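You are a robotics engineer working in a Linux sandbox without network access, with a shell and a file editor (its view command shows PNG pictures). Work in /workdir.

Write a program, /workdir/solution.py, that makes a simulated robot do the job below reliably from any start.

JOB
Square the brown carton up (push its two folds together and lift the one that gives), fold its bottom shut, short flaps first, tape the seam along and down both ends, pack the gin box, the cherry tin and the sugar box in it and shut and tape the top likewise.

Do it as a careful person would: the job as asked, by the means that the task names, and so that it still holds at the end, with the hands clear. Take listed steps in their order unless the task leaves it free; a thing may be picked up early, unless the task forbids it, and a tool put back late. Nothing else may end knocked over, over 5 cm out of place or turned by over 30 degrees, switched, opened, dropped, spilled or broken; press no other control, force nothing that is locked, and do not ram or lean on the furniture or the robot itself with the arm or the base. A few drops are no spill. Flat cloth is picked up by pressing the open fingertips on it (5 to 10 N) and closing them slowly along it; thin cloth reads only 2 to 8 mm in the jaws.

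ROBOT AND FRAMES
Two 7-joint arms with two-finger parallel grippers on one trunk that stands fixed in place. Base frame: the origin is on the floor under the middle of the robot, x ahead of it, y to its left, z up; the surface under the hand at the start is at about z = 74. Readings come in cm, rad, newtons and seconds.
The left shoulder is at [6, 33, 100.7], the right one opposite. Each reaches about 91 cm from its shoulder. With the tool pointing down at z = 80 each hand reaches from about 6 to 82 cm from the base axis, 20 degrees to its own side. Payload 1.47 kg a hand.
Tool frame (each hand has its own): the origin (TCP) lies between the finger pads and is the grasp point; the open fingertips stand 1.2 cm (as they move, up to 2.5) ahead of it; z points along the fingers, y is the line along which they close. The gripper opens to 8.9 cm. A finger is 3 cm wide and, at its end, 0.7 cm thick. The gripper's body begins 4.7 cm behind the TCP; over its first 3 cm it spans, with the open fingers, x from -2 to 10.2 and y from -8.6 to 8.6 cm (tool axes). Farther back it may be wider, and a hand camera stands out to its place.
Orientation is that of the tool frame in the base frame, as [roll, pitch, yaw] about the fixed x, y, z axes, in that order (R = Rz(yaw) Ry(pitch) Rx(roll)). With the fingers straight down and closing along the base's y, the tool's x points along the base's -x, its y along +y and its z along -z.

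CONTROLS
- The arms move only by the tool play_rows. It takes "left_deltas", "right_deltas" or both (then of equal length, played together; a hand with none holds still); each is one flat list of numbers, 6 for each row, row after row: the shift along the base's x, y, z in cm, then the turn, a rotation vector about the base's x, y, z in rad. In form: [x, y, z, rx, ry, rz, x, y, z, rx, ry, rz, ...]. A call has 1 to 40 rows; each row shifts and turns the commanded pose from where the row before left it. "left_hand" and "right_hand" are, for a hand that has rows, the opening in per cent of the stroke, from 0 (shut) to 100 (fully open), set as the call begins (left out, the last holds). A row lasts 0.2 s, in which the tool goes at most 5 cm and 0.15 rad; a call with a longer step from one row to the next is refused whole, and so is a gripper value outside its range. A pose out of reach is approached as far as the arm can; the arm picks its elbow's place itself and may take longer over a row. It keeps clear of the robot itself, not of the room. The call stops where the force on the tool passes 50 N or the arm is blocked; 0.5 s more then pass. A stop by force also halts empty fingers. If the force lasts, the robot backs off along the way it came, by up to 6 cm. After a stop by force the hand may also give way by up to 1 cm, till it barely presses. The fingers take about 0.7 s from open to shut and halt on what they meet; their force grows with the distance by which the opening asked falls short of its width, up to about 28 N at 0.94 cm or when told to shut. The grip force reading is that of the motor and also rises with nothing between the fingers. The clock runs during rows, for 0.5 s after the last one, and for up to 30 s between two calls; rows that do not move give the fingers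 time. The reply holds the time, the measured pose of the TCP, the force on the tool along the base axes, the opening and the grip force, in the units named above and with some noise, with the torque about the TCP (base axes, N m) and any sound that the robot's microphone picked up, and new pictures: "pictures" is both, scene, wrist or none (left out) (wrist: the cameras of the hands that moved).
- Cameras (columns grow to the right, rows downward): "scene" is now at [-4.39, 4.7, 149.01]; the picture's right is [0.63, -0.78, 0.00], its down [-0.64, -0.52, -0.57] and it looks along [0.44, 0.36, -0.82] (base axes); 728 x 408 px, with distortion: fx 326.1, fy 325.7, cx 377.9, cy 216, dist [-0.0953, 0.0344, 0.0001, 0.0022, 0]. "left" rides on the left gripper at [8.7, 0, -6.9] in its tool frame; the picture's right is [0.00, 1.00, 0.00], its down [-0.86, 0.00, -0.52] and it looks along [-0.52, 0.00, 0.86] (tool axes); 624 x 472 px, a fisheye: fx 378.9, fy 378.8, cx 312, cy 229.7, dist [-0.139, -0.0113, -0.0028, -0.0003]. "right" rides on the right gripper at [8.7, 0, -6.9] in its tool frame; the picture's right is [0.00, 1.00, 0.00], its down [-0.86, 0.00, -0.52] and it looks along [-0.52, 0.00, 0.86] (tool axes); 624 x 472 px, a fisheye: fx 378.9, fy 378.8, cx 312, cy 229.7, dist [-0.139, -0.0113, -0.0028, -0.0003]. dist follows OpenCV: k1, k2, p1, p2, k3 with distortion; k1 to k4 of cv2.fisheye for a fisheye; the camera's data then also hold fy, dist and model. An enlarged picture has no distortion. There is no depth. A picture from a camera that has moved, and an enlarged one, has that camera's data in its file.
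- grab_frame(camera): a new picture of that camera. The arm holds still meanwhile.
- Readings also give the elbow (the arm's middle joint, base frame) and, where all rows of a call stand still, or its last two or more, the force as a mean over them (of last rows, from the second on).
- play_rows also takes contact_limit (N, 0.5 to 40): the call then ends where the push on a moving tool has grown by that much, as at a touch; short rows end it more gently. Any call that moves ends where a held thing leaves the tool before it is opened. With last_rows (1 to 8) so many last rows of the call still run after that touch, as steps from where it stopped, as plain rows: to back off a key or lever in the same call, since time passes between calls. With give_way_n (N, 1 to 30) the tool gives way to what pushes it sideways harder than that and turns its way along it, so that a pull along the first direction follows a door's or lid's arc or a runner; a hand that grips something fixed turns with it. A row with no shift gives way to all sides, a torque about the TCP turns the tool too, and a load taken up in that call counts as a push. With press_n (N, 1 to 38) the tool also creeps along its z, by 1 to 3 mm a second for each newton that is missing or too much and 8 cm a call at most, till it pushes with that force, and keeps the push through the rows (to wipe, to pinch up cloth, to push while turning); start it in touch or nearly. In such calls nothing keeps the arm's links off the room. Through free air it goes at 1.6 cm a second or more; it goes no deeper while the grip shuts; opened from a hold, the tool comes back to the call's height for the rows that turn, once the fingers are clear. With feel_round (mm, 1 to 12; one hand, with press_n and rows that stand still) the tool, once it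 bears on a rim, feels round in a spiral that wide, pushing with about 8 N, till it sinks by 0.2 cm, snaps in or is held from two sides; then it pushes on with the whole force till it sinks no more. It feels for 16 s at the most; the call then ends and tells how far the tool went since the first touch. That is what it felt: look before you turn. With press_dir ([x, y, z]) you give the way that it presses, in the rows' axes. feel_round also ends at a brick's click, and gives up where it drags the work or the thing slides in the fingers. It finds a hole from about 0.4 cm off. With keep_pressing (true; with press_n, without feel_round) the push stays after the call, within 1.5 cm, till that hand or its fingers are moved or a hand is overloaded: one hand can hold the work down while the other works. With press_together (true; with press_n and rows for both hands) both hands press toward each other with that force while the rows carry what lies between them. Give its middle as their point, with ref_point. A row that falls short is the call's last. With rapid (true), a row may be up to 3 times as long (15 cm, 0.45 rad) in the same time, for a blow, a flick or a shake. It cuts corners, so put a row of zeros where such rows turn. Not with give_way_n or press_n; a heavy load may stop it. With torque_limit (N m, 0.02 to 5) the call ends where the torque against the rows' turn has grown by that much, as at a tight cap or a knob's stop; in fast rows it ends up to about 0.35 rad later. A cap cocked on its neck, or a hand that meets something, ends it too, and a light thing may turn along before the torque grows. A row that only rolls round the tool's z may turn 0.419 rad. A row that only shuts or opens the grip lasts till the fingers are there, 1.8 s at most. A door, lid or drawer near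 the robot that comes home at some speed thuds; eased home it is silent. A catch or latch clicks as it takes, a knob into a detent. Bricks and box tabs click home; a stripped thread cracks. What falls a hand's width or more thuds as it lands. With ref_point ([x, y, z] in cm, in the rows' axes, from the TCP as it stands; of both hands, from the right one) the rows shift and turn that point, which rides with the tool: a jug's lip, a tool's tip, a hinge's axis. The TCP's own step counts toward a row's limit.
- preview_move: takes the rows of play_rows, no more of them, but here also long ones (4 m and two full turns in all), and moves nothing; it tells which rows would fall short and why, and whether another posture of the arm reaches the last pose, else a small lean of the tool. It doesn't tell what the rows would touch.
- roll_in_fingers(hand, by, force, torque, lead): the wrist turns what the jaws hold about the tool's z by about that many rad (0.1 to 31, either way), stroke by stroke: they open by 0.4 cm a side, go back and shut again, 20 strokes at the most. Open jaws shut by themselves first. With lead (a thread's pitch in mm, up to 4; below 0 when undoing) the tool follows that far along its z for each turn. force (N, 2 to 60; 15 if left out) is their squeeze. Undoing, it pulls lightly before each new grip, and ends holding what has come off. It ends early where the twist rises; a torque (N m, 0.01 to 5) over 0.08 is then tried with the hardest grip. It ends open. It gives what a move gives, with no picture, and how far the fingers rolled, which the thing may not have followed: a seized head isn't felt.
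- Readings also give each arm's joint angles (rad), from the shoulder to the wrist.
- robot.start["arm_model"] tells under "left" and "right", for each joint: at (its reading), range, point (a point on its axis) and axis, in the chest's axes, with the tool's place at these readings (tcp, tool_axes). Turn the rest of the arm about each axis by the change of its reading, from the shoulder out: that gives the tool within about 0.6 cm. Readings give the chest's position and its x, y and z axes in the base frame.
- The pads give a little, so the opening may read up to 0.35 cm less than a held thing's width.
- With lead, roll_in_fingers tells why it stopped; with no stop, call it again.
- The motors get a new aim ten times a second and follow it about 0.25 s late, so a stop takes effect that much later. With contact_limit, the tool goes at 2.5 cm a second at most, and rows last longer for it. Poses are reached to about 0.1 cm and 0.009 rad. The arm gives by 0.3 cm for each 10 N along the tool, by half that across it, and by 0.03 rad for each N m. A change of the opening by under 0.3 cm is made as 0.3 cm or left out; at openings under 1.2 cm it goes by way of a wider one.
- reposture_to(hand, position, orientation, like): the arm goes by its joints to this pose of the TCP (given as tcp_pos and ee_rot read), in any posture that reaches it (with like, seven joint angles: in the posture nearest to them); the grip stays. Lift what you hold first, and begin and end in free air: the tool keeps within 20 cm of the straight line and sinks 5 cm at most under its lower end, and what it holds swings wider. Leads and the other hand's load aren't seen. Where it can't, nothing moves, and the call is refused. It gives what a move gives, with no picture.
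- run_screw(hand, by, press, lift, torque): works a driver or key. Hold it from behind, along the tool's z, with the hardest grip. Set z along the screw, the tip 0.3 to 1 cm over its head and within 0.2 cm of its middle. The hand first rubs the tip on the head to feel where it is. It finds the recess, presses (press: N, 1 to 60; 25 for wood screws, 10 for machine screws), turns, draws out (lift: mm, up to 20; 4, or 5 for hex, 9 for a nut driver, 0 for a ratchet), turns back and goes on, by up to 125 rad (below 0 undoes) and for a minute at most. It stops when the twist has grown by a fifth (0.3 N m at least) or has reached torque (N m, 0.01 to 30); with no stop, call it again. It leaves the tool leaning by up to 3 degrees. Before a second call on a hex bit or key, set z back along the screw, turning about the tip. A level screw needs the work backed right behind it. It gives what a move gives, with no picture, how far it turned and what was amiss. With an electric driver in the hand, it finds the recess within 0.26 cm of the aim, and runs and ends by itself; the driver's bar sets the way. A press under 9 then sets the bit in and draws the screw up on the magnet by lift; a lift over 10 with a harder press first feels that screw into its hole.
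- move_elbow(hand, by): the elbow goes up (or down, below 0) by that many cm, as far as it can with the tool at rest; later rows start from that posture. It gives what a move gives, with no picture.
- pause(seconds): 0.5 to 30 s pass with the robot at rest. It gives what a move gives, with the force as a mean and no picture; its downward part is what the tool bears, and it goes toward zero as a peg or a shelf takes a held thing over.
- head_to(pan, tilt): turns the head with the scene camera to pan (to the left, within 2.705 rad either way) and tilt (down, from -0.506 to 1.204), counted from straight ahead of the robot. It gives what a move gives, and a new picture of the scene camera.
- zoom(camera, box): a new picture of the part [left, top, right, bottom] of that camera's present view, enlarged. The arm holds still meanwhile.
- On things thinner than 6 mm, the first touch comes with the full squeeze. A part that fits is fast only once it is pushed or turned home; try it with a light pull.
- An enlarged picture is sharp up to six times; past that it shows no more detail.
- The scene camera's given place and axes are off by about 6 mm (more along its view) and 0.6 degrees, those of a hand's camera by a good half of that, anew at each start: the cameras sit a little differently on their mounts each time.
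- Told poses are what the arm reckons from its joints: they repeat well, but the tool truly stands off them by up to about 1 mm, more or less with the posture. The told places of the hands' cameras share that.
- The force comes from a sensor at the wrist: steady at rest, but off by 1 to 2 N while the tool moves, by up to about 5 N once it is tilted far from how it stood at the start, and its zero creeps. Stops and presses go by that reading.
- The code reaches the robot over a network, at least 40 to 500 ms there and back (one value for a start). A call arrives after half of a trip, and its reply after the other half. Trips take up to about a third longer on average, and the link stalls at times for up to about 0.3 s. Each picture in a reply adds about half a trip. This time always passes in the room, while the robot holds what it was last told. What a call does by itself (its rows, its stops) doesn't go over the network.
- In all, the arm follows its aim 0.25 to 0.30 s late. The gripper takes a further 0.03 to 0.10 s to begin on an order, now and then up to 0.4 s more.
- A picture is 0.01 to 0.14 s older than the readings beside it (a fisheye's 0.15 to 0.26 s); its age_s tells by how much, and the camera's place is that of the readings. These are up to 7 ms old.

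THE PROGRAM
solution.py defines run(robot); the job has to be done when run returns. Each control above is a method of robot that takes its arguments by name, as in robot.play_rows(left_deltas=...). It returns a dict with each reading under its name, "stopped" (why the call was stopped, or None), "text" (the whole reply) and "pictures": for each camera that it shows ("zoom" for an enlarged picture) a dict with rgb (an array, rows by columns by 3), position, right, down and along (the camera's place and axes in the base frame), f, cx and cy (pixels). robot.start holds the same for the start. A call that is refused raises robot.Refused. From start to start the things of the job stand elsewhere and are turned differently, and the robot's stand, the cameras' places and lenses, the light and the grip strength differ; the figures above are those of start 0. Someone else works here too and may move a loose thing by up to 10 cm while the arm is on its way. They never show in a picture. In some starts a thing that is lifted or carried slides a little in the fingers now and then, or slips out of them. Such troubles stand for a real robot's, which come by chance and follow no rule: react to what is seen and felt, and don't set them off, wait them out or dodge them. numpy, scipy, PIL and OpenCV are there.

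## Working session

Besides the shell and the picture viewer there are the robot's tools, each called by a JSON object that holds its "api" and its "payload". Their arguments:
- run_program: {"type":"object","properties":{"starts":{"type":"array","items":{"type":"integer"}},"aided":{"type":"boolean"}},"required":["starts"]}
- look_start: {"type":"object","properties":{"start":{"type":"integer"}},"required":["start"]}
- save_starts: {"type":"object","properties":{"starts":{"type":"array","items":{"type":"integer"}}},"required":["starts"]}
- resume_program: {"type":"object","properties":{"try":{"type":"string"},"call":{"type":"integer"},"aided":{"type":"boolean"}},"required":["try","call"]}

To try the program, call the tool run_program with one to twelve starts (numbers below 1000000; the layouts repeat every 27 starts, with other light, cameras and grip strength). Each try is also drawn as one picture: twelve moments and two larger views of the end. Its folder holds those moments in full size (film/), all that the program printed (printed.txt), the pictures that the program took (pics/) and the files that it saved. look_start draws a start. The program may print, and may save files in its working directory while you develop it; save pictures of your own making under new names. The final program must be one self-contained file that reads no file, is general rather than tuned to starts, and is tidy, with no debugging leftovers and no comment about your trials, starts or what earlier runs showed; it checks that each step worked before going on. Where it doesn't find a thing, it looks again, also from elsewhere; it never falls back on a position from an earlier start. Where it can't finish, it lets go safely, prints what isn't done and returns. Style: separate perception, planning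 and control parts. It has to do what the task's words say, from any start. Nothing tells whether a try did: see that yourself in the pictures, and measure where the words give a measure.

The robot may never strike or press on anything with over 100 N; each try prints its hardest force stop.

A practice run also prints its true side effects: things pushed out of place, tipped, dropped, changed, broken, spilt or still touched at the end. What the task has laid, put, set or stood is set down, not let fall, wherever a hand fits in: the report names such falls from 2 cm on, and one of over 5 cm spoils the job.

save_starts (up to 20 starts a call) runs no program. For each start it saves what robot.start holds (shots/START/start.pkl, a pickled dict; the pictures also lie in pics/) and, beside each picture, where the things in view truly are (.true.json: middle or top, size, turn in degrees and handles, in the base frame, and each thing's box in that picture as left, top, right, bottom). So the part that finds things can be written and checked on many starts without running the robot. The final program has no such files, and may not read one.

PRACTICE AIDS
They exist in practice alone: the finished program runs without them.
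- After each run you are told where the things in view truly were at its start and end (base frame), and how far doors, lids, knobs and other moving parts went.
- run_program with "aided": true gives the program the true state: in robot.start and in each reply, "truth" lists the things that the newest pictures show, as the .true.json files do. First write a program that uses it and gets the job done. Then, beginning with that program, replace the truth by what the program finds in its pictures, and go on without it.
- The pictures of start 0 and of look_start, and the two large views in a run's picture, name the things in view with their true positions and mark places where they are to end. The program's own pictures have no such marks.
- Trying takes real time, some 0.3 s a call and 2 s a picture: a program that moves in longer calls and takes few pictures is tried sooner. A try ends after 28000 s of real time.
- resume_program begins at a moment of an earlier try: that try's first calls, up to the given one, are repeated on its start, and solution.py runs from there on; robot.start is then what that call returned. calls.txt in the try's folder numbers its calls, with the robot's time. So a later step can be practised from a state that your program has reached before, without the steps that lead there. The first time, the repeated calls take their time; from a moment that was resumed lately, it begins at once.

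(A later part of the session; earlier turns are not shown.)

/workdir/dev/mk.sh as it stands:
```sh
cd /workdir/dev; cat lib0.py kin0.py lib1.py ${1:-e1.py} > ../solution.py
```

```bash
cd /workdir && wc -l src/* && cat src/mk.sh && cat src/p0_base.py src/p1_see.py
```

```text
   67 src/dbg.py
    8 src/e.py
    1 src/ex.sh
   10 src/mk.sh
   81 src/p0_base.py
  319 src/p1_see.py
  133 src/p2_arm.py
  276 src/p3_plan.py
  103 src/p4_control.py
  298 src/p5_job.py
 1296 total
# usage: mk.sh [LAST [RUNDIR CK]]
cd /workdir/src; cat p0_base.py p1*.py p2*.py p3*.py p4*.py p5*.py dbg.py > ../solution.py
python3 - "$@" >> ../solution.py <<'PY'
import sys,base64,pickle
a=sys.argv[1:]; print('LAST =',a[0] if a else 99)
if len(a)>1:
    b=open(f'/workdir/runs/{a[1]}/ck{a[2]}.pkl','rb').read(); print('CK =',repr(base64.b64encode(b).decode())); print('resume at call',pickle.loads(b)['n'],file=sys.stderr)
else: print('CK = None')
PY
python3 -m py_compile ../solution.py
"""Make up a flat carton, tape its bottom, pack three goods in it, and tape its top.

Parts: geometry, perception (pictures to poses), planning (poses and arm postures),
control (moves and touches) and the job's steps. Lengths in cm, forces in N, base frame.
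"""
from dataclasses import dataclass

import cv2
import numpy as np
from scipy import ndimage, optimize
from scipy.spatial.transform import Rotation

# ================================================================ geometry

X, Y, Z = np.eye(3)
HANDS = ('left', 'right')
TABLE = 74.0


class Trouble(Exception):
    """A step cannot be carried out, or did not work."""


def unit(v):
    v = np.asarray(v, float)
    return v / np.linalg.norm(v)


def cos(degrees):
    return np.cos(np.radians(degrees))


def sin(degrees):
    return np.sin(np.radians(degrees))


def turn(axis, degrees):
    return Rotation.from_rotvec(unit(axis) * np.radians(degrees)).as_matrix()


def rotvec(matrix):
    return Rotation.from_matrix(matrix).as_rotvec()


def heading(degrees):
    return np.array([cos(degrees), sin(degrees), 0.0])


def bearing(v):
    return float(np.degrees(np.arctan2(v[1], v[0])))


def wrap(degrees, period=360.0):
    return (degrees + period / 2) % period - period / 2


def at_height(p, z):
    return np.array([p[0], p[1], z])


def frame(z, x):
    """Tool axes with the fingers along z and the camera's side toward x."""
    z = unit(z)
    x = unit(np.asarray(x, float) - z * np.dot(x, z))
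    return np.column_stack([x, np.cross(z, x), z])


def shifted(pose, by):
    return pose[0] + by, pose[1]


def between(a, b, share):
    spin = Rotation.from_rotvec(rotvec(b[1] @ a[1].T) * share).as_matrix()
    return a[0] + (b[0] - a[0]) * share, spin @ a[1]


def gap(a, b):
    """Distance (cm) and angle (rad) between two poses."""
    return np.linalg.norm(b[0] - a[0]), np.linalg.norm(rotvec(b[1] @ a[1].T))


# ================================================================ perception

class View:
    """A picture with its camera. fix (shift, turn; in the mount's axes) corrects the camera's told place."""

    def __init__(self, picture, fix=np.zeros(6), mount=None):
        self.rgb = cv2.GaussianBlur(picture['rgb'].astype(np.float32), (0, 0), 0.7)
        axes = np.array([picture[k] for k in ('right', 'down', 'along')], float).T
        self.mount = axes if mount is None else mount
        self.place = np.array(picture['position'], float) + self.mount @ fix[:3]
        self.axes = Rotation.from_rotvec(self.mount @ fix[3:]).as_matrix() @ axes
        self.focal = np.array([picture['f'], picture.get('fy', picture['f'])])
        self.middle = np.array([picture['cx'], picture['cy']]) - 0.5
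        self.dist, self.fisheye = picture.get('dist'), picture.get('model') == 'fisheye'
        self.grey = table_grey(self.colours(plane(np.arange(40, 85, 0.5), np.arange(-35, 44, 0.5), TABLE)))

    def project(self, points):
        x, y, z = np.moveaxis((np.asarray(points, float) - self.place) @ self.axes, -1, 0)
        k = self.dist
        if self.fisheye:
            r = np.hypot(x, y) + 1e-9
            t = np.arctan2(r, z)
            scale = np.where(t < 1.0, t * np.polyval([k[3], k[2], k[1], k[0], 1], t * t), 9) / r
            u, v = x * scale, y * scale
        else:
            u, v = x / np.maximum(z, 1e-3), y / np.maximum(z, 1e-3)
            if k is not None:
                r2 = u * u + v * v
                g = np.polyval([k[4], k[1], k[0], 1], r2)
                u, v = (u * g + 2 * k[2] * u * v + k[3] * (r2 + 2 * u * u),
                        v * g + k[2] * (r2 + 2 * v * v) + 2 * k[3] * u * v)
        return np.stack([u, v], -1) * self.focal + self.middle

    def colours(self, points):
        """The colours at a grid of points; NaN outside the picture."""
        pixels = np.clip(self.project(points), -9, 9999).astype(np.float32)
        return cv2.remap(self.rgb, pixels[..., 0], pixels[..., 1], cv2.INTER_LINEAR, borderValue=(np.nan,) * 3)


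def plane(xs, ys, z):
    return np.stack([*np.meshgrid(xs, ys, indexing='ij'), np.full((len(xs), len(ys)), z)], -1)


def table_grey(colours):
    """The table's colour: the commonest of the nearly colourless ones."""
    c = colours.reshape(-1, 3)
    c = c[np.isfinite(c[:, 0])]
    c = c[(c.min(1) > 0.72 * c.max(1)) & (c.max(1) > 40) & (c.max(1) < 215)]
    if len(c) < 50:
        return np.full(3, 110.0)
    return np.median(c, 0)


def shades(colours, grey):
    """Hue (degrees), saturation and brightness, all against the table's grey."""
    return np.moveaxis(cv2.cvtColor(np.nan_to_num(colours / grey).astype(np.float32), cv2.COLOR_RGB2HSV), -1, 0)


def block(size, centre):
    signs = np.array([[i, j, k] for i in (-1, 1) for j in (-1, 1) for k in (-1, 1)])
    return np.asarray(centre, float) + signs * np.asarray(size) / 2


def drum(radius, height, centre):
    return np.array([centre + heading(a) * radius + Z * s * height / 2 for a in range(0, 360, 18) for s in (-1, 1)])


@dataclass
class Spot:
    """Where a thing stands on the table; its own x axis points along yaw (degrees)."""
    x: float
    y: float
    yaw: float

    @property
    def foot(self):
        return np.array([self.x, self.y, TABLE])

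    @property
    def along(self):
        return heading(self.yaw)

    @property
    def across(self):
        return heading(self.yaw + 90)

    def world(self, points):
        return self.foot + np.asarray(points, float) @ np.array([self.along, self.across, Z])

    def local(self, points):
        return (points - self.foot) @ np.array([self.along, self.across, Z]).T

    def toward(self, other, share):
        return Spot(self.x + (other.x - self.x) * share, self.y + (other.y - self.y) * share,
                    self.yaw + (other.yaw - self.yaw) * share)

    def distance(self, other):
        return float(np.hypot(self.x - other.x, self.y - other.y))


@dataclass
class Shape:
    """A thing's convex parts in its own frame, and its colours: (hue from, hue to, saturation from, to)."""
    parts: list
    colours: list
    period: float = 180.0

    @property
    def points(self):
        return np.vstack(self.parts)

    def likeness(self, colours, grey):
        """From 1 where a pixel has the thing's colour to -1 where it has not; 0 where it is too dark to tell."""
        hue, saturation, value = shades(colours, grey)
        like = np.full(hue.shape, -1.0, np.float32)
        for low, high, pale, deep in self.colours:
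            inside = ((high - low) / 2 - np.abs(wrap(hue - (low + high) / 2))) / 4
            like = np.maximum(like, np.minimum.reduce([inside, (saturation / pale - 1) * 2, (deep - saturation) * 20]))
        return np.minimum(like, 1) * np.clip((value - 0.22) / 0.15, 0, 1)


CARD, TAPE, RED = (18, 48, 0.24, 0.85), (20, 45, 0.56, 2), (-20, 14, 0.4, 2)
GOODS = {'gin box': (12.5, 5.5, 3.4), 'sugar box': (8.5, 5.0, 3.5), 'cherry tin': (5.6, 5.6, 4.0)}
GUN, ROLL = 'tape gun', np.array([12.95, 2.57, 3.25])
SHAPES = {
    'gin box': Shape([block(GOODS['gin box'], Z * 1.7)], [(80, 190, 0.09, 2), (42, 84, 0.2, 2)]),
    'sugar box': Shape([block(GOODS['sugar box'], Z * 1.75)], [(205, 250, 0.2, 2)]),
    'cherry tin': Shape([drum(2.8, 4.0, Z * 2)], [(-35, 20, 0.18, 2), (14, 45, 0.3, 2)], 1),
    GUN: Shape([drum(5.3, 4.8, ROLL), block((13, 2.0, 3.0), (0.3, 0, 2.9))], [TAPE, RED], 360),
}
FLAT = Shape([block((26.1, 39.9, 0.9), Z * 0.55)], [CARD])

LONG, SHORT, FLAP, SKIN = 12.2, 8.2, 8.0, 0.18    # middle to the end and side walls, a flap, half the card
SHORT_HINGE, LONG_HINGE = 4.7, 5.1                # from the carton's middle toward an open end
# Where the carton's long axis, short axis and the end being worked on point, as seen from its spot.
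LYING, CROSSWISE = np.array([Y, -Z, -X]).T, np.array([Y, -X, Z]).T
LENGTHWISE, ON_END = np.eye(3), np.array([Z, Y, -X]).T
OPEN, SHUT = (0, 0), (90, 90)


class Carton(Shape):
    """The squared carton in a stance, with its (short, long) flaps bent inward by so many degrees."""

    def __init__(self, stance, flaps, other_flaps):
        parts = [block((2 * (LONG + SKIN), 2 * (SHORT + SKIN), 2 * LONG_HINGE), np.zeros(3))]
        for end, (short, long) in ((Z, flaps), (-Z, other_flaps)):
            for side in (1, -1):
                for wall, edge, hinge, angle in ((X * side * LONG, Y * SHORT, SHORT_HINGE, short),
                                                 (Y * side * SHORT, X * LONG, LONG_HINGE, long)):
                    out = unit(wall)
                    reach, face = end * cos(angle) - out * sin(angle), end * sin(angle) + out * cos(angle)
                    parts.append(wall + end * hinge + reach * FLAP / 2
                                 + block((2, FLAP, 2 * SKIN), np.zeros(3)) @ np.array([edge, reach, face]))
        parts = [part @ stance.T for part in parts]
        self.height = -min(part[:, 2].min() for part in parts)
        super().__init__([part + Z * self.height for part in parts], [CARD])
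        self.stance, self.flaps, self.other_flaps = stance, flaps, other_flaps
        self.half = np.abs(stance) @ (LONG, SHORT, LONG_HINGE)

    def middle(self, spot):
        return spot.foot + Z * self.height


class Outline:
    """Compares a shape's outline with what one picture shows round a spot."""

    def __init__(self, view, shape, near, reach, hidden=()):
        points = shape.points
        self.shape, self.eye = shape, view.place
        self.middle = near.world((points.min(0) + points.max(0)) / 2)
        self.axes = frame(self.middle - self.eye, Y if abs(unit(self.middle - self.eye)[1]) < 0.8 else X)
        self.depth = np.linalg.norm(self.middle - self.eye)
        half = 0.62 * np.linalg.norm(np.ptp(points, axis=0)) + reach
        self.size = 280
        self.scale = self.size / 2 / half
        steps = (np.arange(self.size) - self.size / 2) / self.scale
        self.grid = self.middle + steps[None, :, None] * self.axes[:, 0] + steps[:, None, None] * self.axes[:, 1]
        colours = view.colours(self.grid)
        self.like = shape.likeness(colours, view.grey)
        for centre, radius in hidden:
            depth = (centre - self.eye) @ self.axes[:, 2]
            if radius < depth < self.depth:
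                disc = np.zeros(self.like.shape, np.uint8)
                cv2.circle(disc, tuple(self.pixels(centre).astype(int).tolist()),
                           int(radius * self.scale * self.depth / depth), 1, -1)
                self.like[(disc > 0) & (self.like < 0)] = 0

    def pixels(self, points):
        p = (points - self.eye) @ self.axes
        return p[..., :2] / np.maximum(p[..., 2:], 1.0) * self.depth * self.scale + self.size / 2

    def mask(self, spot):
        mask = np.zeros(self.like.shape, np.uint8)
        for part in self.shape.parts:
            hull = cv2.convexHull((self.pixels(spot.world(part)) * 16).round().astype(np.int32))
            cv2.fillConvexPoly(mask, hull, 255, cv2.LINE_AA, 4)
        return mask

    def score(self, spot):
        return float(self.mask(spot).ravel() @ self.like.ravel()) / 255 / self.scale ** 2

    def quality(self, spot):
        """The share of the outline's inside that has the thing's colour, less that of a rim round it."""
        mask = self.mask(spot) > 127
        rim = ndimage.binary_dilation(mask, iterations=max(2, int(self.scale))) & ~ndimage.binary_dilation(mask)
        seen = np.abs(self.like) > 0.3
        if (mask & seen).sum() < 0.3 * mask.sum() or not (rim & seen).any():
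            return 0.0
        return float((self.like[mask & seen] > 0).mean() - 0.5 * (self.like[rim & seen] > 0).mean())

    def best_shift(self, spot, reach):
        """The spot moved, by up to reach, to where its outline holds most of the thing's colour."""
        mask = (self.mask(spot) / 255).astype(np.float32)
        sums = cv2.filter2D(self.like, -1, mask, anchor=(self.size // 2,) * 2, borderType=cv2.BORDER_CONSTANT)
        sight = self.grid - self.eye
        moves = (self.eye + sight * ((self.middle[2] - self.eye[2]) / sight[..., 2:]) - self.middle)[..., :2]
        sums[np.linalg.norm(moves, axis=-1) > reach] = -np.inf
        dx, dy = moves[np.unravel_index(np.argmax(sums), sums.shape)]
        return Spot(spot.x + dx, spot.y + dy, spot.yaw)


def fit(views, shape, near, reach, swing, hidden=()):
    """The spot within reach (cm) and swing (degrees) of near that explains the views best, and how well."""
    outlines = [Outline(view, shape, near, reach, hidden) for view in views]
    swing = min(swing, shape.period / 2)
    tries = [outlines[0].best_shift(Spot(near.x, near.y, near.yaw + a), reach)
             for a in np.linspace(-swing, swing, 2 * int(swing / 9) + 1)]
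    spot = max(tries, key=outlines[0].score)
    for scale in (1.0, 0.3):
        outlines = [Outline(view, shape, spot, 2.0, hidden) for view in views]
        start = np.array([spot.x, spot.y, spot.yaw])
        found = optimize.minimize(lambda v: -sum(o.score(Spot(*v)) for o in outlines), start, method='Nelder-Mead',
                                  options=dict(initial_simplex=start + np.vstack([np.zeros(3), np.diag([1, 1, 5])]) * scale,
                                               xatol=0.02, fatol=0.01))
        spot = Spot(*found.x)
    return spot, max(o.quality(spot) for o in outlines)


@dataclass
class Room:
    front: float    # x of the table's front edge
    left: float     # y of the table's left edge; the window stands just beyond it
    back: float     # x of the foot of what stands at the back of the table


def find_room(view):
    """The table's front and left edges and the foot of the leaflet, from the head camera."""
    xs, ys = np.arange(12, 112, 0.25), np.arange(-40, 75, 0.25)
    _, saturation, value = shades(view.colours(plane(xs, ys, TABLE)), view.grey)
    table = (saturation < 0.14) & (value > 0.72) & (value < 1.45)
    labels = ndimage.label(ndimage.binary_opening(table, iterations=2))[0]
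    table = labels == 1 + np.argmax(np.bincount(labels.ravel())[1:])
    front = np.percentile(xs[table.argmax(0)][table.any(0)], 25)
    rows = table[(xs > front + 2) & (xs < front + 45)]
    left = np.percentile(ys[::-1][rows[:, ::-1].argmax(1)][rows.any(1)], 75)
    paper = (saturation < 0.25) & (value > 1.4) & (xs[:, None] > front + 25) & (ys < left - 12) & (ys > left - 70)
    paper = ndimage.binary_opening(paper, iterations=1)
    labels = ndimage.label(paper)[0]
    sizes = np.bincount(labels.ravel())[1:]
    back = xs[(labels == 1 + np.argmax(sizes)).any(1)].min() if len(sizes) and sizes.max() > 600 else front + 42
    return Room(float(front), float(left), float(back))


def search(view, shape, xs, ys):
    """Where, within the given stretch of the table, the shape's main part shows best by its main colour."""
    part = shape.parts[0]
    size, middle = np.ptp(part, axis=0), part.mean(0)
    xs, ys = np.arange(*xs, 0.4), np.arange(*ys, 0.4)
    like = Shape([part], shape.colours[:1]).likeness(view.colours(plane(xs, ys, TABLE + middle[2])), view.grey)
    like = ndimage.gaussian_filter(like, size[:2].min() / 0.4 / 3, mode='constant', cval=-1)
    i, j = np.unravel_index(np.argmax(like), like.shape)
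    return Spot(xs[i] - middle[0], ys[j] - middle[1], 0.0)


def calibrate(sightings):
    """The cameras' mount errors, from (camera, view, thing, point) sightings of the same things."""
    cameras, things = ('scene',) + HANDS, sorted({s[2] for s in sightings})
    spread = np.array([[0.6] * 3 + [0.011] * 3] + [[0.3] * 3 + [0.006] * 3] * 2)

    def misses(v):
        fixes, places = v[:18].reshape(3, 6) * spread, v[18:].reshape(-1, 2)
        out = []
        for camera, view, thing, point in sightings:
            fix = fixes[cameras.index(camera)]
            eye = view.place + view.mount @ fix[:3]
            ray = Rotation.from_rotvec(view.mount @ fix[3:]).apply(point - view.place)
            miss = ((eye + ray * (point[2] - eye[2]) / ray[2])[:2] - places[things.index(thing)]) / 0.15
            out.append(miss / (1 + miss @ miss / 4) ** 0.25)
        return np.concatenate(out + [v[:18]])

    first = {thing: point[:2] for _, _, thing, point in sightings}
    found = optimize.least_squares(misses, np.concatenate([np.zeros(18)] + [first[thing] for thing in things]))
    return dict(zip(cameras, found.x[:18].reshape(3, 6) * spread))


class Eyes:
    """Takes pictures, with the cameras' mount errors taken out."""

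    def __init__(self, robot):
        self.robot = robot
        self.fix = {camera: np.zeros(6) for camera in ('scene',) + HANDS}
        self.wide = None

    def aim_head(self):
        self.wide = self.robot.head_to(pan=0.2, tilt=0.9)['pictures']['scene']

    def head(self, points=None):
        """What the head camera sees now; enlarged round the points, if any are given."""
        if points is None:
            self.wide = self.robot.grab_frame(camera='scene')['pictures']['scene']
        wide = View(self.wide, self.fix['scene'])
        if points is None:
            return wide
        pixels = np.clip(wide.project(points), 0, wide.rgb.shape[1::-1])
        box = [int(v) for v in (*pixels.min(0), *pixels.max(0))]
        return View(self.robot.zoom(camera='scene', box=box)['pictures']['zoom'], self.fix['scene'], wide.mount)

    def wrist(self, hand):
        return View(self.robot.grab_frame(camera=hand)['pictures'][hand], self.fix[hand])
```

```bash
cd /workdir && cat src/p2_arm.py src/p3_plan.py
```

```text
# ================================================================ planning: free room and arm postures

@dataclass
class Bulk:
    """An upright box with rounded corners that stands on the table."""
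    spot: Spot
    half: tuple
    top: float
    rounding: float = 0.0

    def distance(self, points):
        p = self.spot.local(points)
        aside = np.linalg.norm(np.maximum(np.abs(p[..., :2]) - self.half, 0), axis=-1) - self.rounding
        return np.maximum(aside, p[..., 2] - self.top)


def bulks(things):
    """What the goods and the tape gun take up where they lie."""
    out = []
    for name, spot in things.items():
        if name == GUN:
            roll, nose = (Spot(*spot.world(p)[:2], spot.yaw) for p in (ROLL, (16, -2.5, 0)))
            out += [Bulk(spot, (6.8, 1), 4.4), Bulk(roll, (0, 0), 5.7, 5.3), Bulk(nose, (9.5, 2.5), 5.9)]
        else:
            length, width, height = GOODS[name]
            rounding = width / 2 if length == width else 0
            out.append(Bulk(spot, (length / 2 - rounding, width / 2 - rounding), height, rounding))
    return out


def clearance(points, obstacles):
    return min((bulk.distance(points).min() for bulk in obstacles), default=np.inf)


class Arm:
    """Kinematics of one arm, on many postures at once."""

    def __init__(self, start, hand):
        model = start['arm_model'][hand]
        chest, origin = np.array(start['chest axes']).T, np.array(start['chest position'])
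        self.rest = np.array(model['at'])
        self.low, self.high = np.array(model['range']).T
        self.points = np.array(model['point']) @ chest.T + origin
        self.axes = np.array([unit(a) for a in model['axis']]) @ chest.T
        self.tcp = chest @ model['tcp'] + origin
        tool = chest @ np.array(model['tool_axes']).T
        self.tool = frame(tool[:, 2], tool[:, 0])
        self.skew = [np.cross(np.eye(3), a) for a in self.axes]

    def forward(self, q):
        spin, shift = np.tile(np.eye(3), (len(q), 1, 1)), np.zeros((len(q), 3))
        points, axes = np.empty((2, len(q), 7, 3))
        for i, (point, skew) in enumerate(zip(self.points, self.skew)):
            points[:, i], axes[:, i] = spin @ point + shift, spin @ self.axes[i]
            d = (q[:, i] - self.rest[i])[:, None, None]
            spin = spin @ (np.eye(3) + np.sin(d) * skew + (1 - np.cos(d)) * (skew @ skew))
            shift = points[:, i] - spin @ point
        return spin @ self.tcp + shift, spin @ self.tool, points, axes

    def solve(self, pose, q, rounds):
        """Least joint motion to the pose; gives the postures and how far each falls short."""
        for _ in range(rounds):
            p, tool, points, axes = self.forward(q)
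            miss = np.hstack([(pose[0] - p) / 30, rotvec(pose[1] @ tool.transpose(0, 2, 1))])
            jt = np.concatenate([np.cross(axes, p[:, None] - points) / 30, axes], axis=2)
            step = (jt @ np.linalg.solve(jt.transpose(0, 2, 1) @ jt + 1e-4 * np.eye(6), miss[..., None]))[..., 0]
            step *= 0.3 / np.maximum(np.abs(step).max(1, keepdims=True), 0.3)
            q = np.clip(q + step, self.low, self.high)
        return q, 30 * np.abs(miss).max(1)

    def balls(self, q):
        """Centres and radii of balls that hold the links, and of those that hold the hand."""
        p, tool, points, axes = self.forward(q)
        shoulder, upper, elbow, wrist = (points[:, i] for i in (1, 2, 3, 4))
        fore = wrist + axes[:, 4] * np.sum(axes[:, 4] * (elbow - wrist), 1, keepdims=True)
        links = [(elbow + axes[:, 3] * s, 7) for s in (-4, 4)] + [(upper, 7), ((shoulder + upper) / 2, 8)]
        links += [(wrist + axes[:, 5] * s, 5.5) for s in (-3.5, 3.5)]
        links += [(fore + (wrist - fore) * s, 6.5) for s in (0, 0.25, 0.5, 0.75)]
        links += [(p - tool[:, :, 2] * s, 5) for s in (22, 27)]
        parts = [((0, 3, 0), 2.5), ((0, -3, 0), 2.5), ((0, 5.5, -6), 3.2), ((0, -5.5, -6), 3.2),
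                 ((8.5, 0, -7.5), 3.2), ((-3, 0, -16), 5), ((0, 0, -12), 5)]
        hand = [(p + tool @ np.array(place, float), r) for place, r in parts]
        return [(np.stack([c for c, _ in group], 1), np.array([r for _, r in group])) for group in (links, hand)]

    def margin(self, q, room, obstacles=()):
        """Free room (cm) round each posture, joint limits counted in."""
        (links, radii), (hand, hand_radii) = self.balls(q)
        every, all_radii = np.concatenate([links, hand], 1), np.r_[radii, hand_radii]
        window = room.left + 1 - every[..., 1] - all_radii
        mast = np.hypot(every[..., 0] + 8, every[..., 1]) - all_radii - 6
        table = links[..., 2] - radii - TABLE - 6
        back = np.maximum(room.back - links[..., 0], links[..., 2] - TABLE - 27) - radii
        limits = 25 * np.minimum(q - self.low, self.high - q)
        stretch = 25 * (q[:, 3:4] - 0.35)
        parts = [window, mast, table, back, limits, stretch]
        parts += [2 * (bulk.distance(every) - all_radii + 1) for bulk in obstacles]
        return np.concatenate(parts, 1).min(1)

    def follow(self, q, way, room):
        """The least margin while each posture follows the way in straight lines, and where it ends."""
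        worst = self.margin(q, room)
        for a, b in zip(way, way[1:]):
            distance, angle = gap(a, b)
            count = int(max(distance / 3, angle / 0.12)) + 1
            for k in range(1, count + 1):
                q, short = self.solve(between(a, b, k / count), q, 3)
                worst = np.minimum(worst, np.where(short > 0.3, -20 - short, self.margin(q, room)))
        return worst, q

    def postures(self, pose):
        """Postures that reach the pose, with the elbow in many places."""
        toward = np.radians(bearing(pose[0] - pose[1][:, 2] * 25 - self.points[0]))
        seeds = [[toward + swing, pitch, -swing, 1.8, 0, 1.2, roll] for swing in np.linspace(-1.2, 1.2, 7)
                 for pitch in (-0.4, 0.5) for roll in (-2, 0, 2)]
        q, short = self.solve(pose, np.array(seeds), 40)
        return q[short < 0.05]

    def best_posture(self, way, room, now=None, obstacles=()):
        """The posture at the way's first pose that leaves most margin on it and on the swing to it."""
        q = self.postures(way[0])
        if not len(q):
            return -np.inf, None
        worst = self.follow(q, way, room)[0]
        cost = np.abs(q[:, [2, 4]]) @ (1.0, 0.4)
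        if now is not None:
            allowed = max(0.0, 3 - self.margin(now[None], room, obstacles)[0])
            for share in np.linspace(0.1, 0.9, 9):
                worst = np.minimum(worst, self.margin(now + (q - now) * share, room, obstacles) + allowed)
            cost += 0.1 * np.abs(q - now).sum(1)
        best = np.argmax(np.minimum(worst, 6) - cost)
        return worst[best], q[best]


# ================================================================ planning: poses of the hands
# A plan is a dict of stages, in their order; a stage gives each hand that moves in it a list of poses.

STROKE = 8.9
SIDES = {'left': 1, 'right': -1}
PARK = {'left': (np.array([23.0, 32.0, 116.0]), frame(-Z, heading(-15))),
        'right': (np.array([23.0, -33.0, 116.0]), frame(-Z, heading(15)))}
FOLD = 20.0    # from the flat carton's middle to each fold


def ways_of(plan):
    return {hand: [pose for stage in plan.values() for pose in stage.get(hand, ())]
            for hand in HANDS if any(hand in stage for stage in plan.values())}


def both(pose, values):
    """A stage in which each hand goes through pose(hand, value)."""
    return {hand: [pose(hand, value) for value in values] for hand in HANDS}


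def ahead(width):
    """How far the fingertips stand ahead of the TCP."""
    return np.sqrt(30.25 - (width / 2 - 0.87) ** 2) - 3


def hand_points(pose, width):
    """Corners of the fingers, knuckles, body and camera."""
    knuckle = [np.interp(width, (0, 3.5, 6.3, 8.9), v) for v in ((5.1, 6.7, 7.8, 8.6), (-4, -4.7, -5.6, -6.8))]
    parts = [block((4.6, 10.2, 0), (0, 0, -4.7)), block((7.4, 8.4, 0), (0, 0, -15.5)),
             block((2.3, 3.4, 3.7), (-4.65, 0, -10.15)), block((3.3, 3.6, 3.2), (8.95, 0, -8.1))]
    for side in (1, -1):
        parts += [block((3, 1.3, 3), (0, side * (width / 2 + 0.65), ahead(width) - 2.4)),
                  block((3, 0.6, 0), (0, side * (width / 2 + 0.3), ahead(width))),
                  block((1.4, 0, 0), (0, side * knuckle[0], knuckle[1]))]
    return pose[0] + np.vstack(parts) @ pose[1].T


def pointing(spot, hand, lean, pitch):
    """Where the fingers point: down, pitched forward, with the hand leaning out to its own side."""
    return (spot.along * sin(pitch) - Z * cos(pitch)) * cos(lean) - spot.across * SIDES[hand] * sin(lean)


def outward(spot, hand, lean, pitch):
    return frame(pointing(spot, hand, lean, pitch), spot.across * SIDES[hand])


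def touch(point, tool, width=0.0, x=0.0, y=0.0):
    """The pose that has the fingertips' place (x, y) at the point."""
    return point - tool @ (x, y, ahead(width)), tool


def stand(point, tool, width=0.0, y=0.0):
    """The pose that has the fingertips' lower edge at the point's height."""
    return touch(point + Z * 1.5 * abs(tool[2, 0]), tool, width, y=y)


def look_pose(things, room, bearing_of_camera):
    x, y, _ = np.mean([spot.world(SHAPES[name].points.mean(0)) for name, spot in things.items()], 0)
    return np.array([np.clip(x, 35, 55), min(y, room.left - 16), TABLE + 29]), frame(-Z, heading(bearing_of_camera))


def plan_slide(spot, target, pitch):
    """Both hands press on the flat carton and slide it to the target."""
    def pose(hand, at, height):
        return stand(at.world((-2, 14 * SIDES[hand], height)), frame(pointing(at, hand, 8, pitch), at.along))
    return dict(over=both(lambda hand, _: pose(hand, spot, 14), [0]),
                down=both(lambda hand, _: pose(hand, spot, 1.6), [0]),
                slide=both(lambda hand, share: pose(hand, spot.toward(target, share), 1.0), (0.25, 0.5, 0.75, 1)),
                up=both(lambda hand, _: pose(hand, target, 14), [0]))


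def plan_square(spot, pitch):
    """The hands push the folds together and the right one lifts its fold. It then bends the walls on
    to their stop, from where they spring back to square."""
    def left(angle, inward=0.0, height=0.0):
        lean = max(10, angle - 54)
        tool = frame(pointing(spot, 'left', lean, 0), spot.along)
        return touch(spot.world((0, FOLD - shift(angle) - inward, 0.05 + 1.2 * sin(lean) + height)), tool, y=0.6)

    def shift(angle):
        return PUSHED * (1 - cos(min(angle, 80)))

    def right(angle, inward=0.0, height=0.0):
        lean = np.interp(angle, (50, 80), (1, -12))
        tool = frame(pointing(spot, 'right', lean, 0), spot.along) @ turn(Y, pitch * min(angle / 100, 1))
        corner = (0, -4 - shift(angle) - 16 * cos(angle) + inward, 0.7 + 16 * sin(angle) + height)
        return touch(spot.world(corner) + tool[:, 2] * 0.85, tool, y=-0.6)

    def stage(angles, inward, height):
        return dict(left=[left(a, inward(a)) for a in angles], right=[right(a, inward(a), height(a)) for a in angles])

    return dict(over=dict(left=[left(2, -1.2, 13)], right=[right(2, -1.2, 13)]),
                down=dict(left=[left(2, -1.2, 2), left(2, -1.2)], right=[right(2, -1.2, 2), right(2, -1.2)]),
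                push=stage([2], lambda a: 1.6, lambda a: 0),
                lift=stage((6, 12, 20, 30, 40), lambda a: np.interp(a, (12, 30), (1.6, 0.8)), lambda a: 0),
                rise=stage((50, 60, 70, 80), lambda a: cos(a), lambda a: (40 - a) / 100),
                leave=dict(left=[left(80, -2, 1), left(80, -5, 16)]),
                bend=dict(right=[right(a, 0, -0.5) for a in (85, 90, 100, 110, 120, 128, 136)]),
                back=dict(right=[right(a, -1, 1.2) for a in (125, 112, 100, 90)] + [right(80, -4, 7)]))


PUSHED = 11.0


def squared_spot(spot):
    return Spot(*spot.world((0, FOLD + 1 - PUSHED * (1 - cos(80)) - 12, 0))[:2], spot.yaw)


def plan_tip(shape, spot, target, pitch):
    """Both hands clamp the carton from the sides, tip it a quarter turn forward and set it down at the target."""
    def pose(hand, share, gap_to_wall, lift=0.0):
        at = spot.toward(target, share)
        points = (shape.points - Z * shape.height) @ turn(Y, 90 * share).T
        point = at.world((0, SIDES[hand] * (shape.half[1] + SKIN + gap_to_wall), lift - points[:, 2].min()))
        return touch(point, outward(at, hand, 24, pitch - 90 * share), CLAMP, x=-1.5)
    return dict(over=both(lambda hand, _: pose(hand, 0, 4, 12), [0]),
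                down=both(lambda hand, _: pose(hand, 0, 1.5), [0]),
                clamp=both(lambda hand, _: pose(hand, 0, -0.6), [0]),
                turn=both(lambda hand, share: pose(hand, share, -0.6, 1.5), np.linspace(0, 1, 10)),
                lower=both(lambda hand, _: pose(hand, 1, -0.6, 0.05), [0]),
                release=both(lambda hand, _: pose(hand, 1, 1.0, 0.05), [0]),
                up=both(lambda hand, _: pose(hand, 1, 5, 7), [0]))


CLAMP = 5.0


def on_flap(shape, spot, hand, angle, radius, lift):
    """A point of the flap on the hand's side, with the flap bent inward by the angle; lift is out of its outer face."""
    out = spot.across * SIDES[hand]
    hinge = shape.middle(spot) + out * shape.half[1] + Z * (SHORT_HINGE if shape.half[1] == LONG else LONG_HINGE)
    return hinge + (Z * cos(angle) - out * sin(angle)) * radius + (Z * sin(angle) + out * cos(angle)) * lift


def flap_stages(pose, angles, back):
    """The hands bend their flaps through the angles, let them spring back along their arc and leave."""
    return dict(over=both(lambda hand, a: shifted(pose(hand, a), Z * 5), angles[:1]), down=both(pose, angles[:1]),
                bend=both(pose, angles[1:]), back=both(pose, back),
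                up=both(lambda hand, a: shifted(pose(hand, a), Z * 6), back[-1:]))


def plan_short_flaps(shape, spot, pitch):
    def pose(hand, angle):
        point = on_flap(shape, spot, hand, angle, 6, 0.2) - spot.along * pitch / 10
        return touch(point, outward(spot, hand, 8.5, pitch), x=-1.1)
    return flap_stages(pose, (-25, 0, 20, 40, 60, 75, 90, 105, 120, 130), (115, 100, 85, 65))


def plan_long_flaps(shape, spot, pitch, angles, back):
    def pose(hand, angle):
        tool = outward(spot, hand, 28, pitch)
        if angle < 62:
            return touch(on_flap(shape, spot, hand, angle, 7, SKIN), tool, x=-1.45)
        return touch(on_flap(shape, spot, hand, angle, 4.1, SKIN), tool, x=1.45)
    return flap_stages(pose, angles, back)


def plan_spread(shape, spot, pitch):
    """The hands bend the long flaps outward, to make room for a hand in the carton."""
    def pose(hand, angle):
        return touch(on_flap(shape, spot, hand, angle, 6.3, -SKIN), outward(spot, hand, 20, pitch), x=1.45)
    return flap_stages(pose, (16, 0, -20, -40, -60, -75), (-55, -35, -20))


def plan_turn(after, spot, target, pitch):
    """The right hand pinches the near flap and turns the carton a quarter round, to the target."""
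    start = Spot(spot.x, spot.y, spot.yaw - 90)

    def pose(share, lift):
        at = start.toward(target, share)
        return touch(on_flap(after, at, 'right', 0, FLAP - 2.4, 0) + Z * lift, frame(pointing(at, 'right', 0, pitch), at.along))
    return dict(over=dict(right=[pose(0, 6)]), down=dict(right=[pose(0, 0)]),
                turn=dict(right=[pose(share, 0.5) for share in np.linspace(0, 1, 9)] + [pose(1, 0)]),
                up=dict(right=[pose(1, 6)]))


def plan_hold(shape, spot, pitch):
    """The left hand holds both long flaps down at the near end; later, the carton beside the seam."""
    top = shape.height + LONG_HINGE + SKIN

    def seam(height, width):
        return stand(spot.world((-9.7, 0, top + height)), frame(pointing(spot, 'left', 0, pitch), spot.along), width)

    def side(height):
        return stand(spot.world((-1, 6.2, top + height)), frame(pointing(spot, 'left', 27, pitch / 2), spot.along), y=-0.6)
    return dict(over=dict(left=[seam(9, 6)]), down=dict(left=[seam(5.5, 6), seam(2, 6)]), shut=dict(left=[seam(0, 4)]),
                aside=dict(left=[seam(3, 4), side(3), side(0.6)]), up=dict(left=[side(8)]))


GRASP, GRASP_AXES = np.array([4.4, 0, -0.2]), frame((1, 0, -1), (1, 0, 1))    # the hand, from the gun's handle
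ROLLER, ROLLER_RADIUS = np.array([23.6, -3.3, 0.3]), 1.25


def gun_axes(spot, lean):
    """The gun nose down over the seam, with its handle leaning toward the robot."""
    nose = spot.along * sin(lean) - Z * cos(lean)
    return np.column_stack([nose, np.cross(nose, spot.across), -spot.across])


def gun_give(axes):
    """How far the roller gives way (cm) for each newton on it."""
    return axes @ np.diag([0.03, 0.22, 0.22]) @ axes.T


def gun_pose(roller, axes):
    return roller + axes @ (GRASP - ROLLER), axes @ GRASP_AXES


def seam_track(shape, spot):
    """The roller's way up the far wall, along the seam and down the near wall: point, normal, lean and force."""
    end, top = LONG + SKIN, shape.height + LONG_HINGE + SKIN

    def mark(along, depth, slope, lean, force):
        return spot.world((along, 0, top - depth)), spot.along * cos(slope) + Z * sin(slope), lean, force
    return dict(start=[mark(end, 5.5, 0, 7, 3.2), mark(end, 3, 0, 7, 3.2), mark(end, 0.4, 0, 7, 3.2),
                       mark(end - 0.15, 0.15, 30, 8, 3.5), mark(end - 0.15, 0.1, 60, 10, 4.5),
                       mark(end - 0.4, 0, 90, 12, 7), mark(9.5, 0, 90, 12, 8), mark(6.5, 0, 90, 12, 8)],
                finish=[mark(3, 0, 90, 20, 6), mark(-2, 0, 90, 32, 5), mark(-7, 0, 90, 44, 4.2),
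                        mark(0.6 - end, 0, 90, 50, 4), mark(0.15 - end, 0.1, 120, 50, 3.5),
                        mark(0.15 - end, 0.15, 150, 50, 3.5), mark(-end, 0.6, 180, 50, 3.5),
                        mark(-end, 2.5, 180, 50, 3.5), mark(-end, 5, 180, 50, 3.5), mark(-end, 7, 180, 50, 3.5)],
                cut=[mark(-end, 7, 180, lean, 3.5) for lean in (45, 42, 39, 36, 33, 30)])


def plan_gun(gun, shape, spot, room):
    """The right hand takes the tape gun up, carries it along the seam and brings it back."""
    def lying(height):
        return gun.world(GRASP + Z * (2.9 + height)), np.column_stack([gun.along, gun.across, Z]) @ GRASP_AXES

    def roller(mark, off=0.0, by=np.zeros(3)):
        point, normal, lean, _ = mark
        return gun_pose(point + normal * (ROLLER_RADIUS + off) + by, gun_axes(spot, lean))

    track = seam_track(shape, spot)
    first, last = track['start'][0], track['cut'][2]
    aside = spot.across * -15
    drawn = shifted(lying(22), X * min(0, room.back - 24 - lying(0)[0][0]))
    return dict(over=dict(right=[lying(10)]), down=dict(right=[lying(1.5)]),
                ready=dict(right=[lying(3), lying(10), drawn, roller(first, -4, aside + Z * 11)]),
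                enter=dict(right=[roller(first, 2, Z * 10), roller(first, 1.5, Z * 5), roller(first, 1.0)]),
                tape=dict(right=[roller(mark) for mark in track['start'][2::3] + track['finish'][::3] + [last]]),
                leave=dict(right=[roller(last, 2.5), roller(last, 2.5, Z * 12), roller(last, -10, aside + Z * 12)]),
                home=dict(right=[drawn, lying(10), lying(2.5)]))


def tape_targets(room, obstacles):
    """Places for taping, the likeliest first: far from the robot the seam has to point at the right shoulder's side."""
    x = max(room.front + 11.5, min(50, room.back - 23))
    y, yaw = np.interp(x, (42, 54, 62), (10, 4, -4)), (51 - x) * 1.2
    targets = [Spot(x, y + dy, yaw + swing) for dy in (0, -3, 3, -6, 6, 9) for swing in (0, -8, 8)]
    return [t for t in targets if clearance(t.world(footprint(LONG, SHORT)), obstacles) > 3] or targets


def footprint(along, across):
    return np.array([(x, y, 0.5) for x in np.linspace(-along, along, 14) for y in np.linspace(-across, across, 21)])


def flat_target(spot, room, obstacles):
    """Where the flat carton has to lie for the hands to have room at its folds."""
    rim = footprint(13.1, FOLD)
    origin = Spot(0, 0, 0)
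    down = plan_square(origin, 0)['down']
    hands = origin.local(np.vstack([hand_points(down['left'][1], 0), hand_points(down['right'][1], 0)]))
    room_now = min(clearance(spot.world(rim), obstacles), 1.0)
    best_x = max(room.front + 8, min(48, room.back - 18))

    def worth(target):
        way = min(clearance(spot.toward(target, share).world(rim), obstacles) for share in (0.25, 0.5, 0.75, 1))
        return (min(clearance(target.world(hands), obstacles), 2) + 5 * min(way - room_now, 0)
                - 0.1 * max(abs(target.x - best_x) - 3, 0) - 0.03 * max(abs(target.yaw) - 8, 0)
                - 0.01 * target.distance(spot) - 0.2 * (target is not spot))

    return max([spot] + [Spot(x, spot.y + dy, spot.yaw * share) for x in np.linspace(spot.x, best_x, 4)
                         for dy in range(-8, 9) for share in (1, 0.6, 0.3, 0)], key=worth)
```

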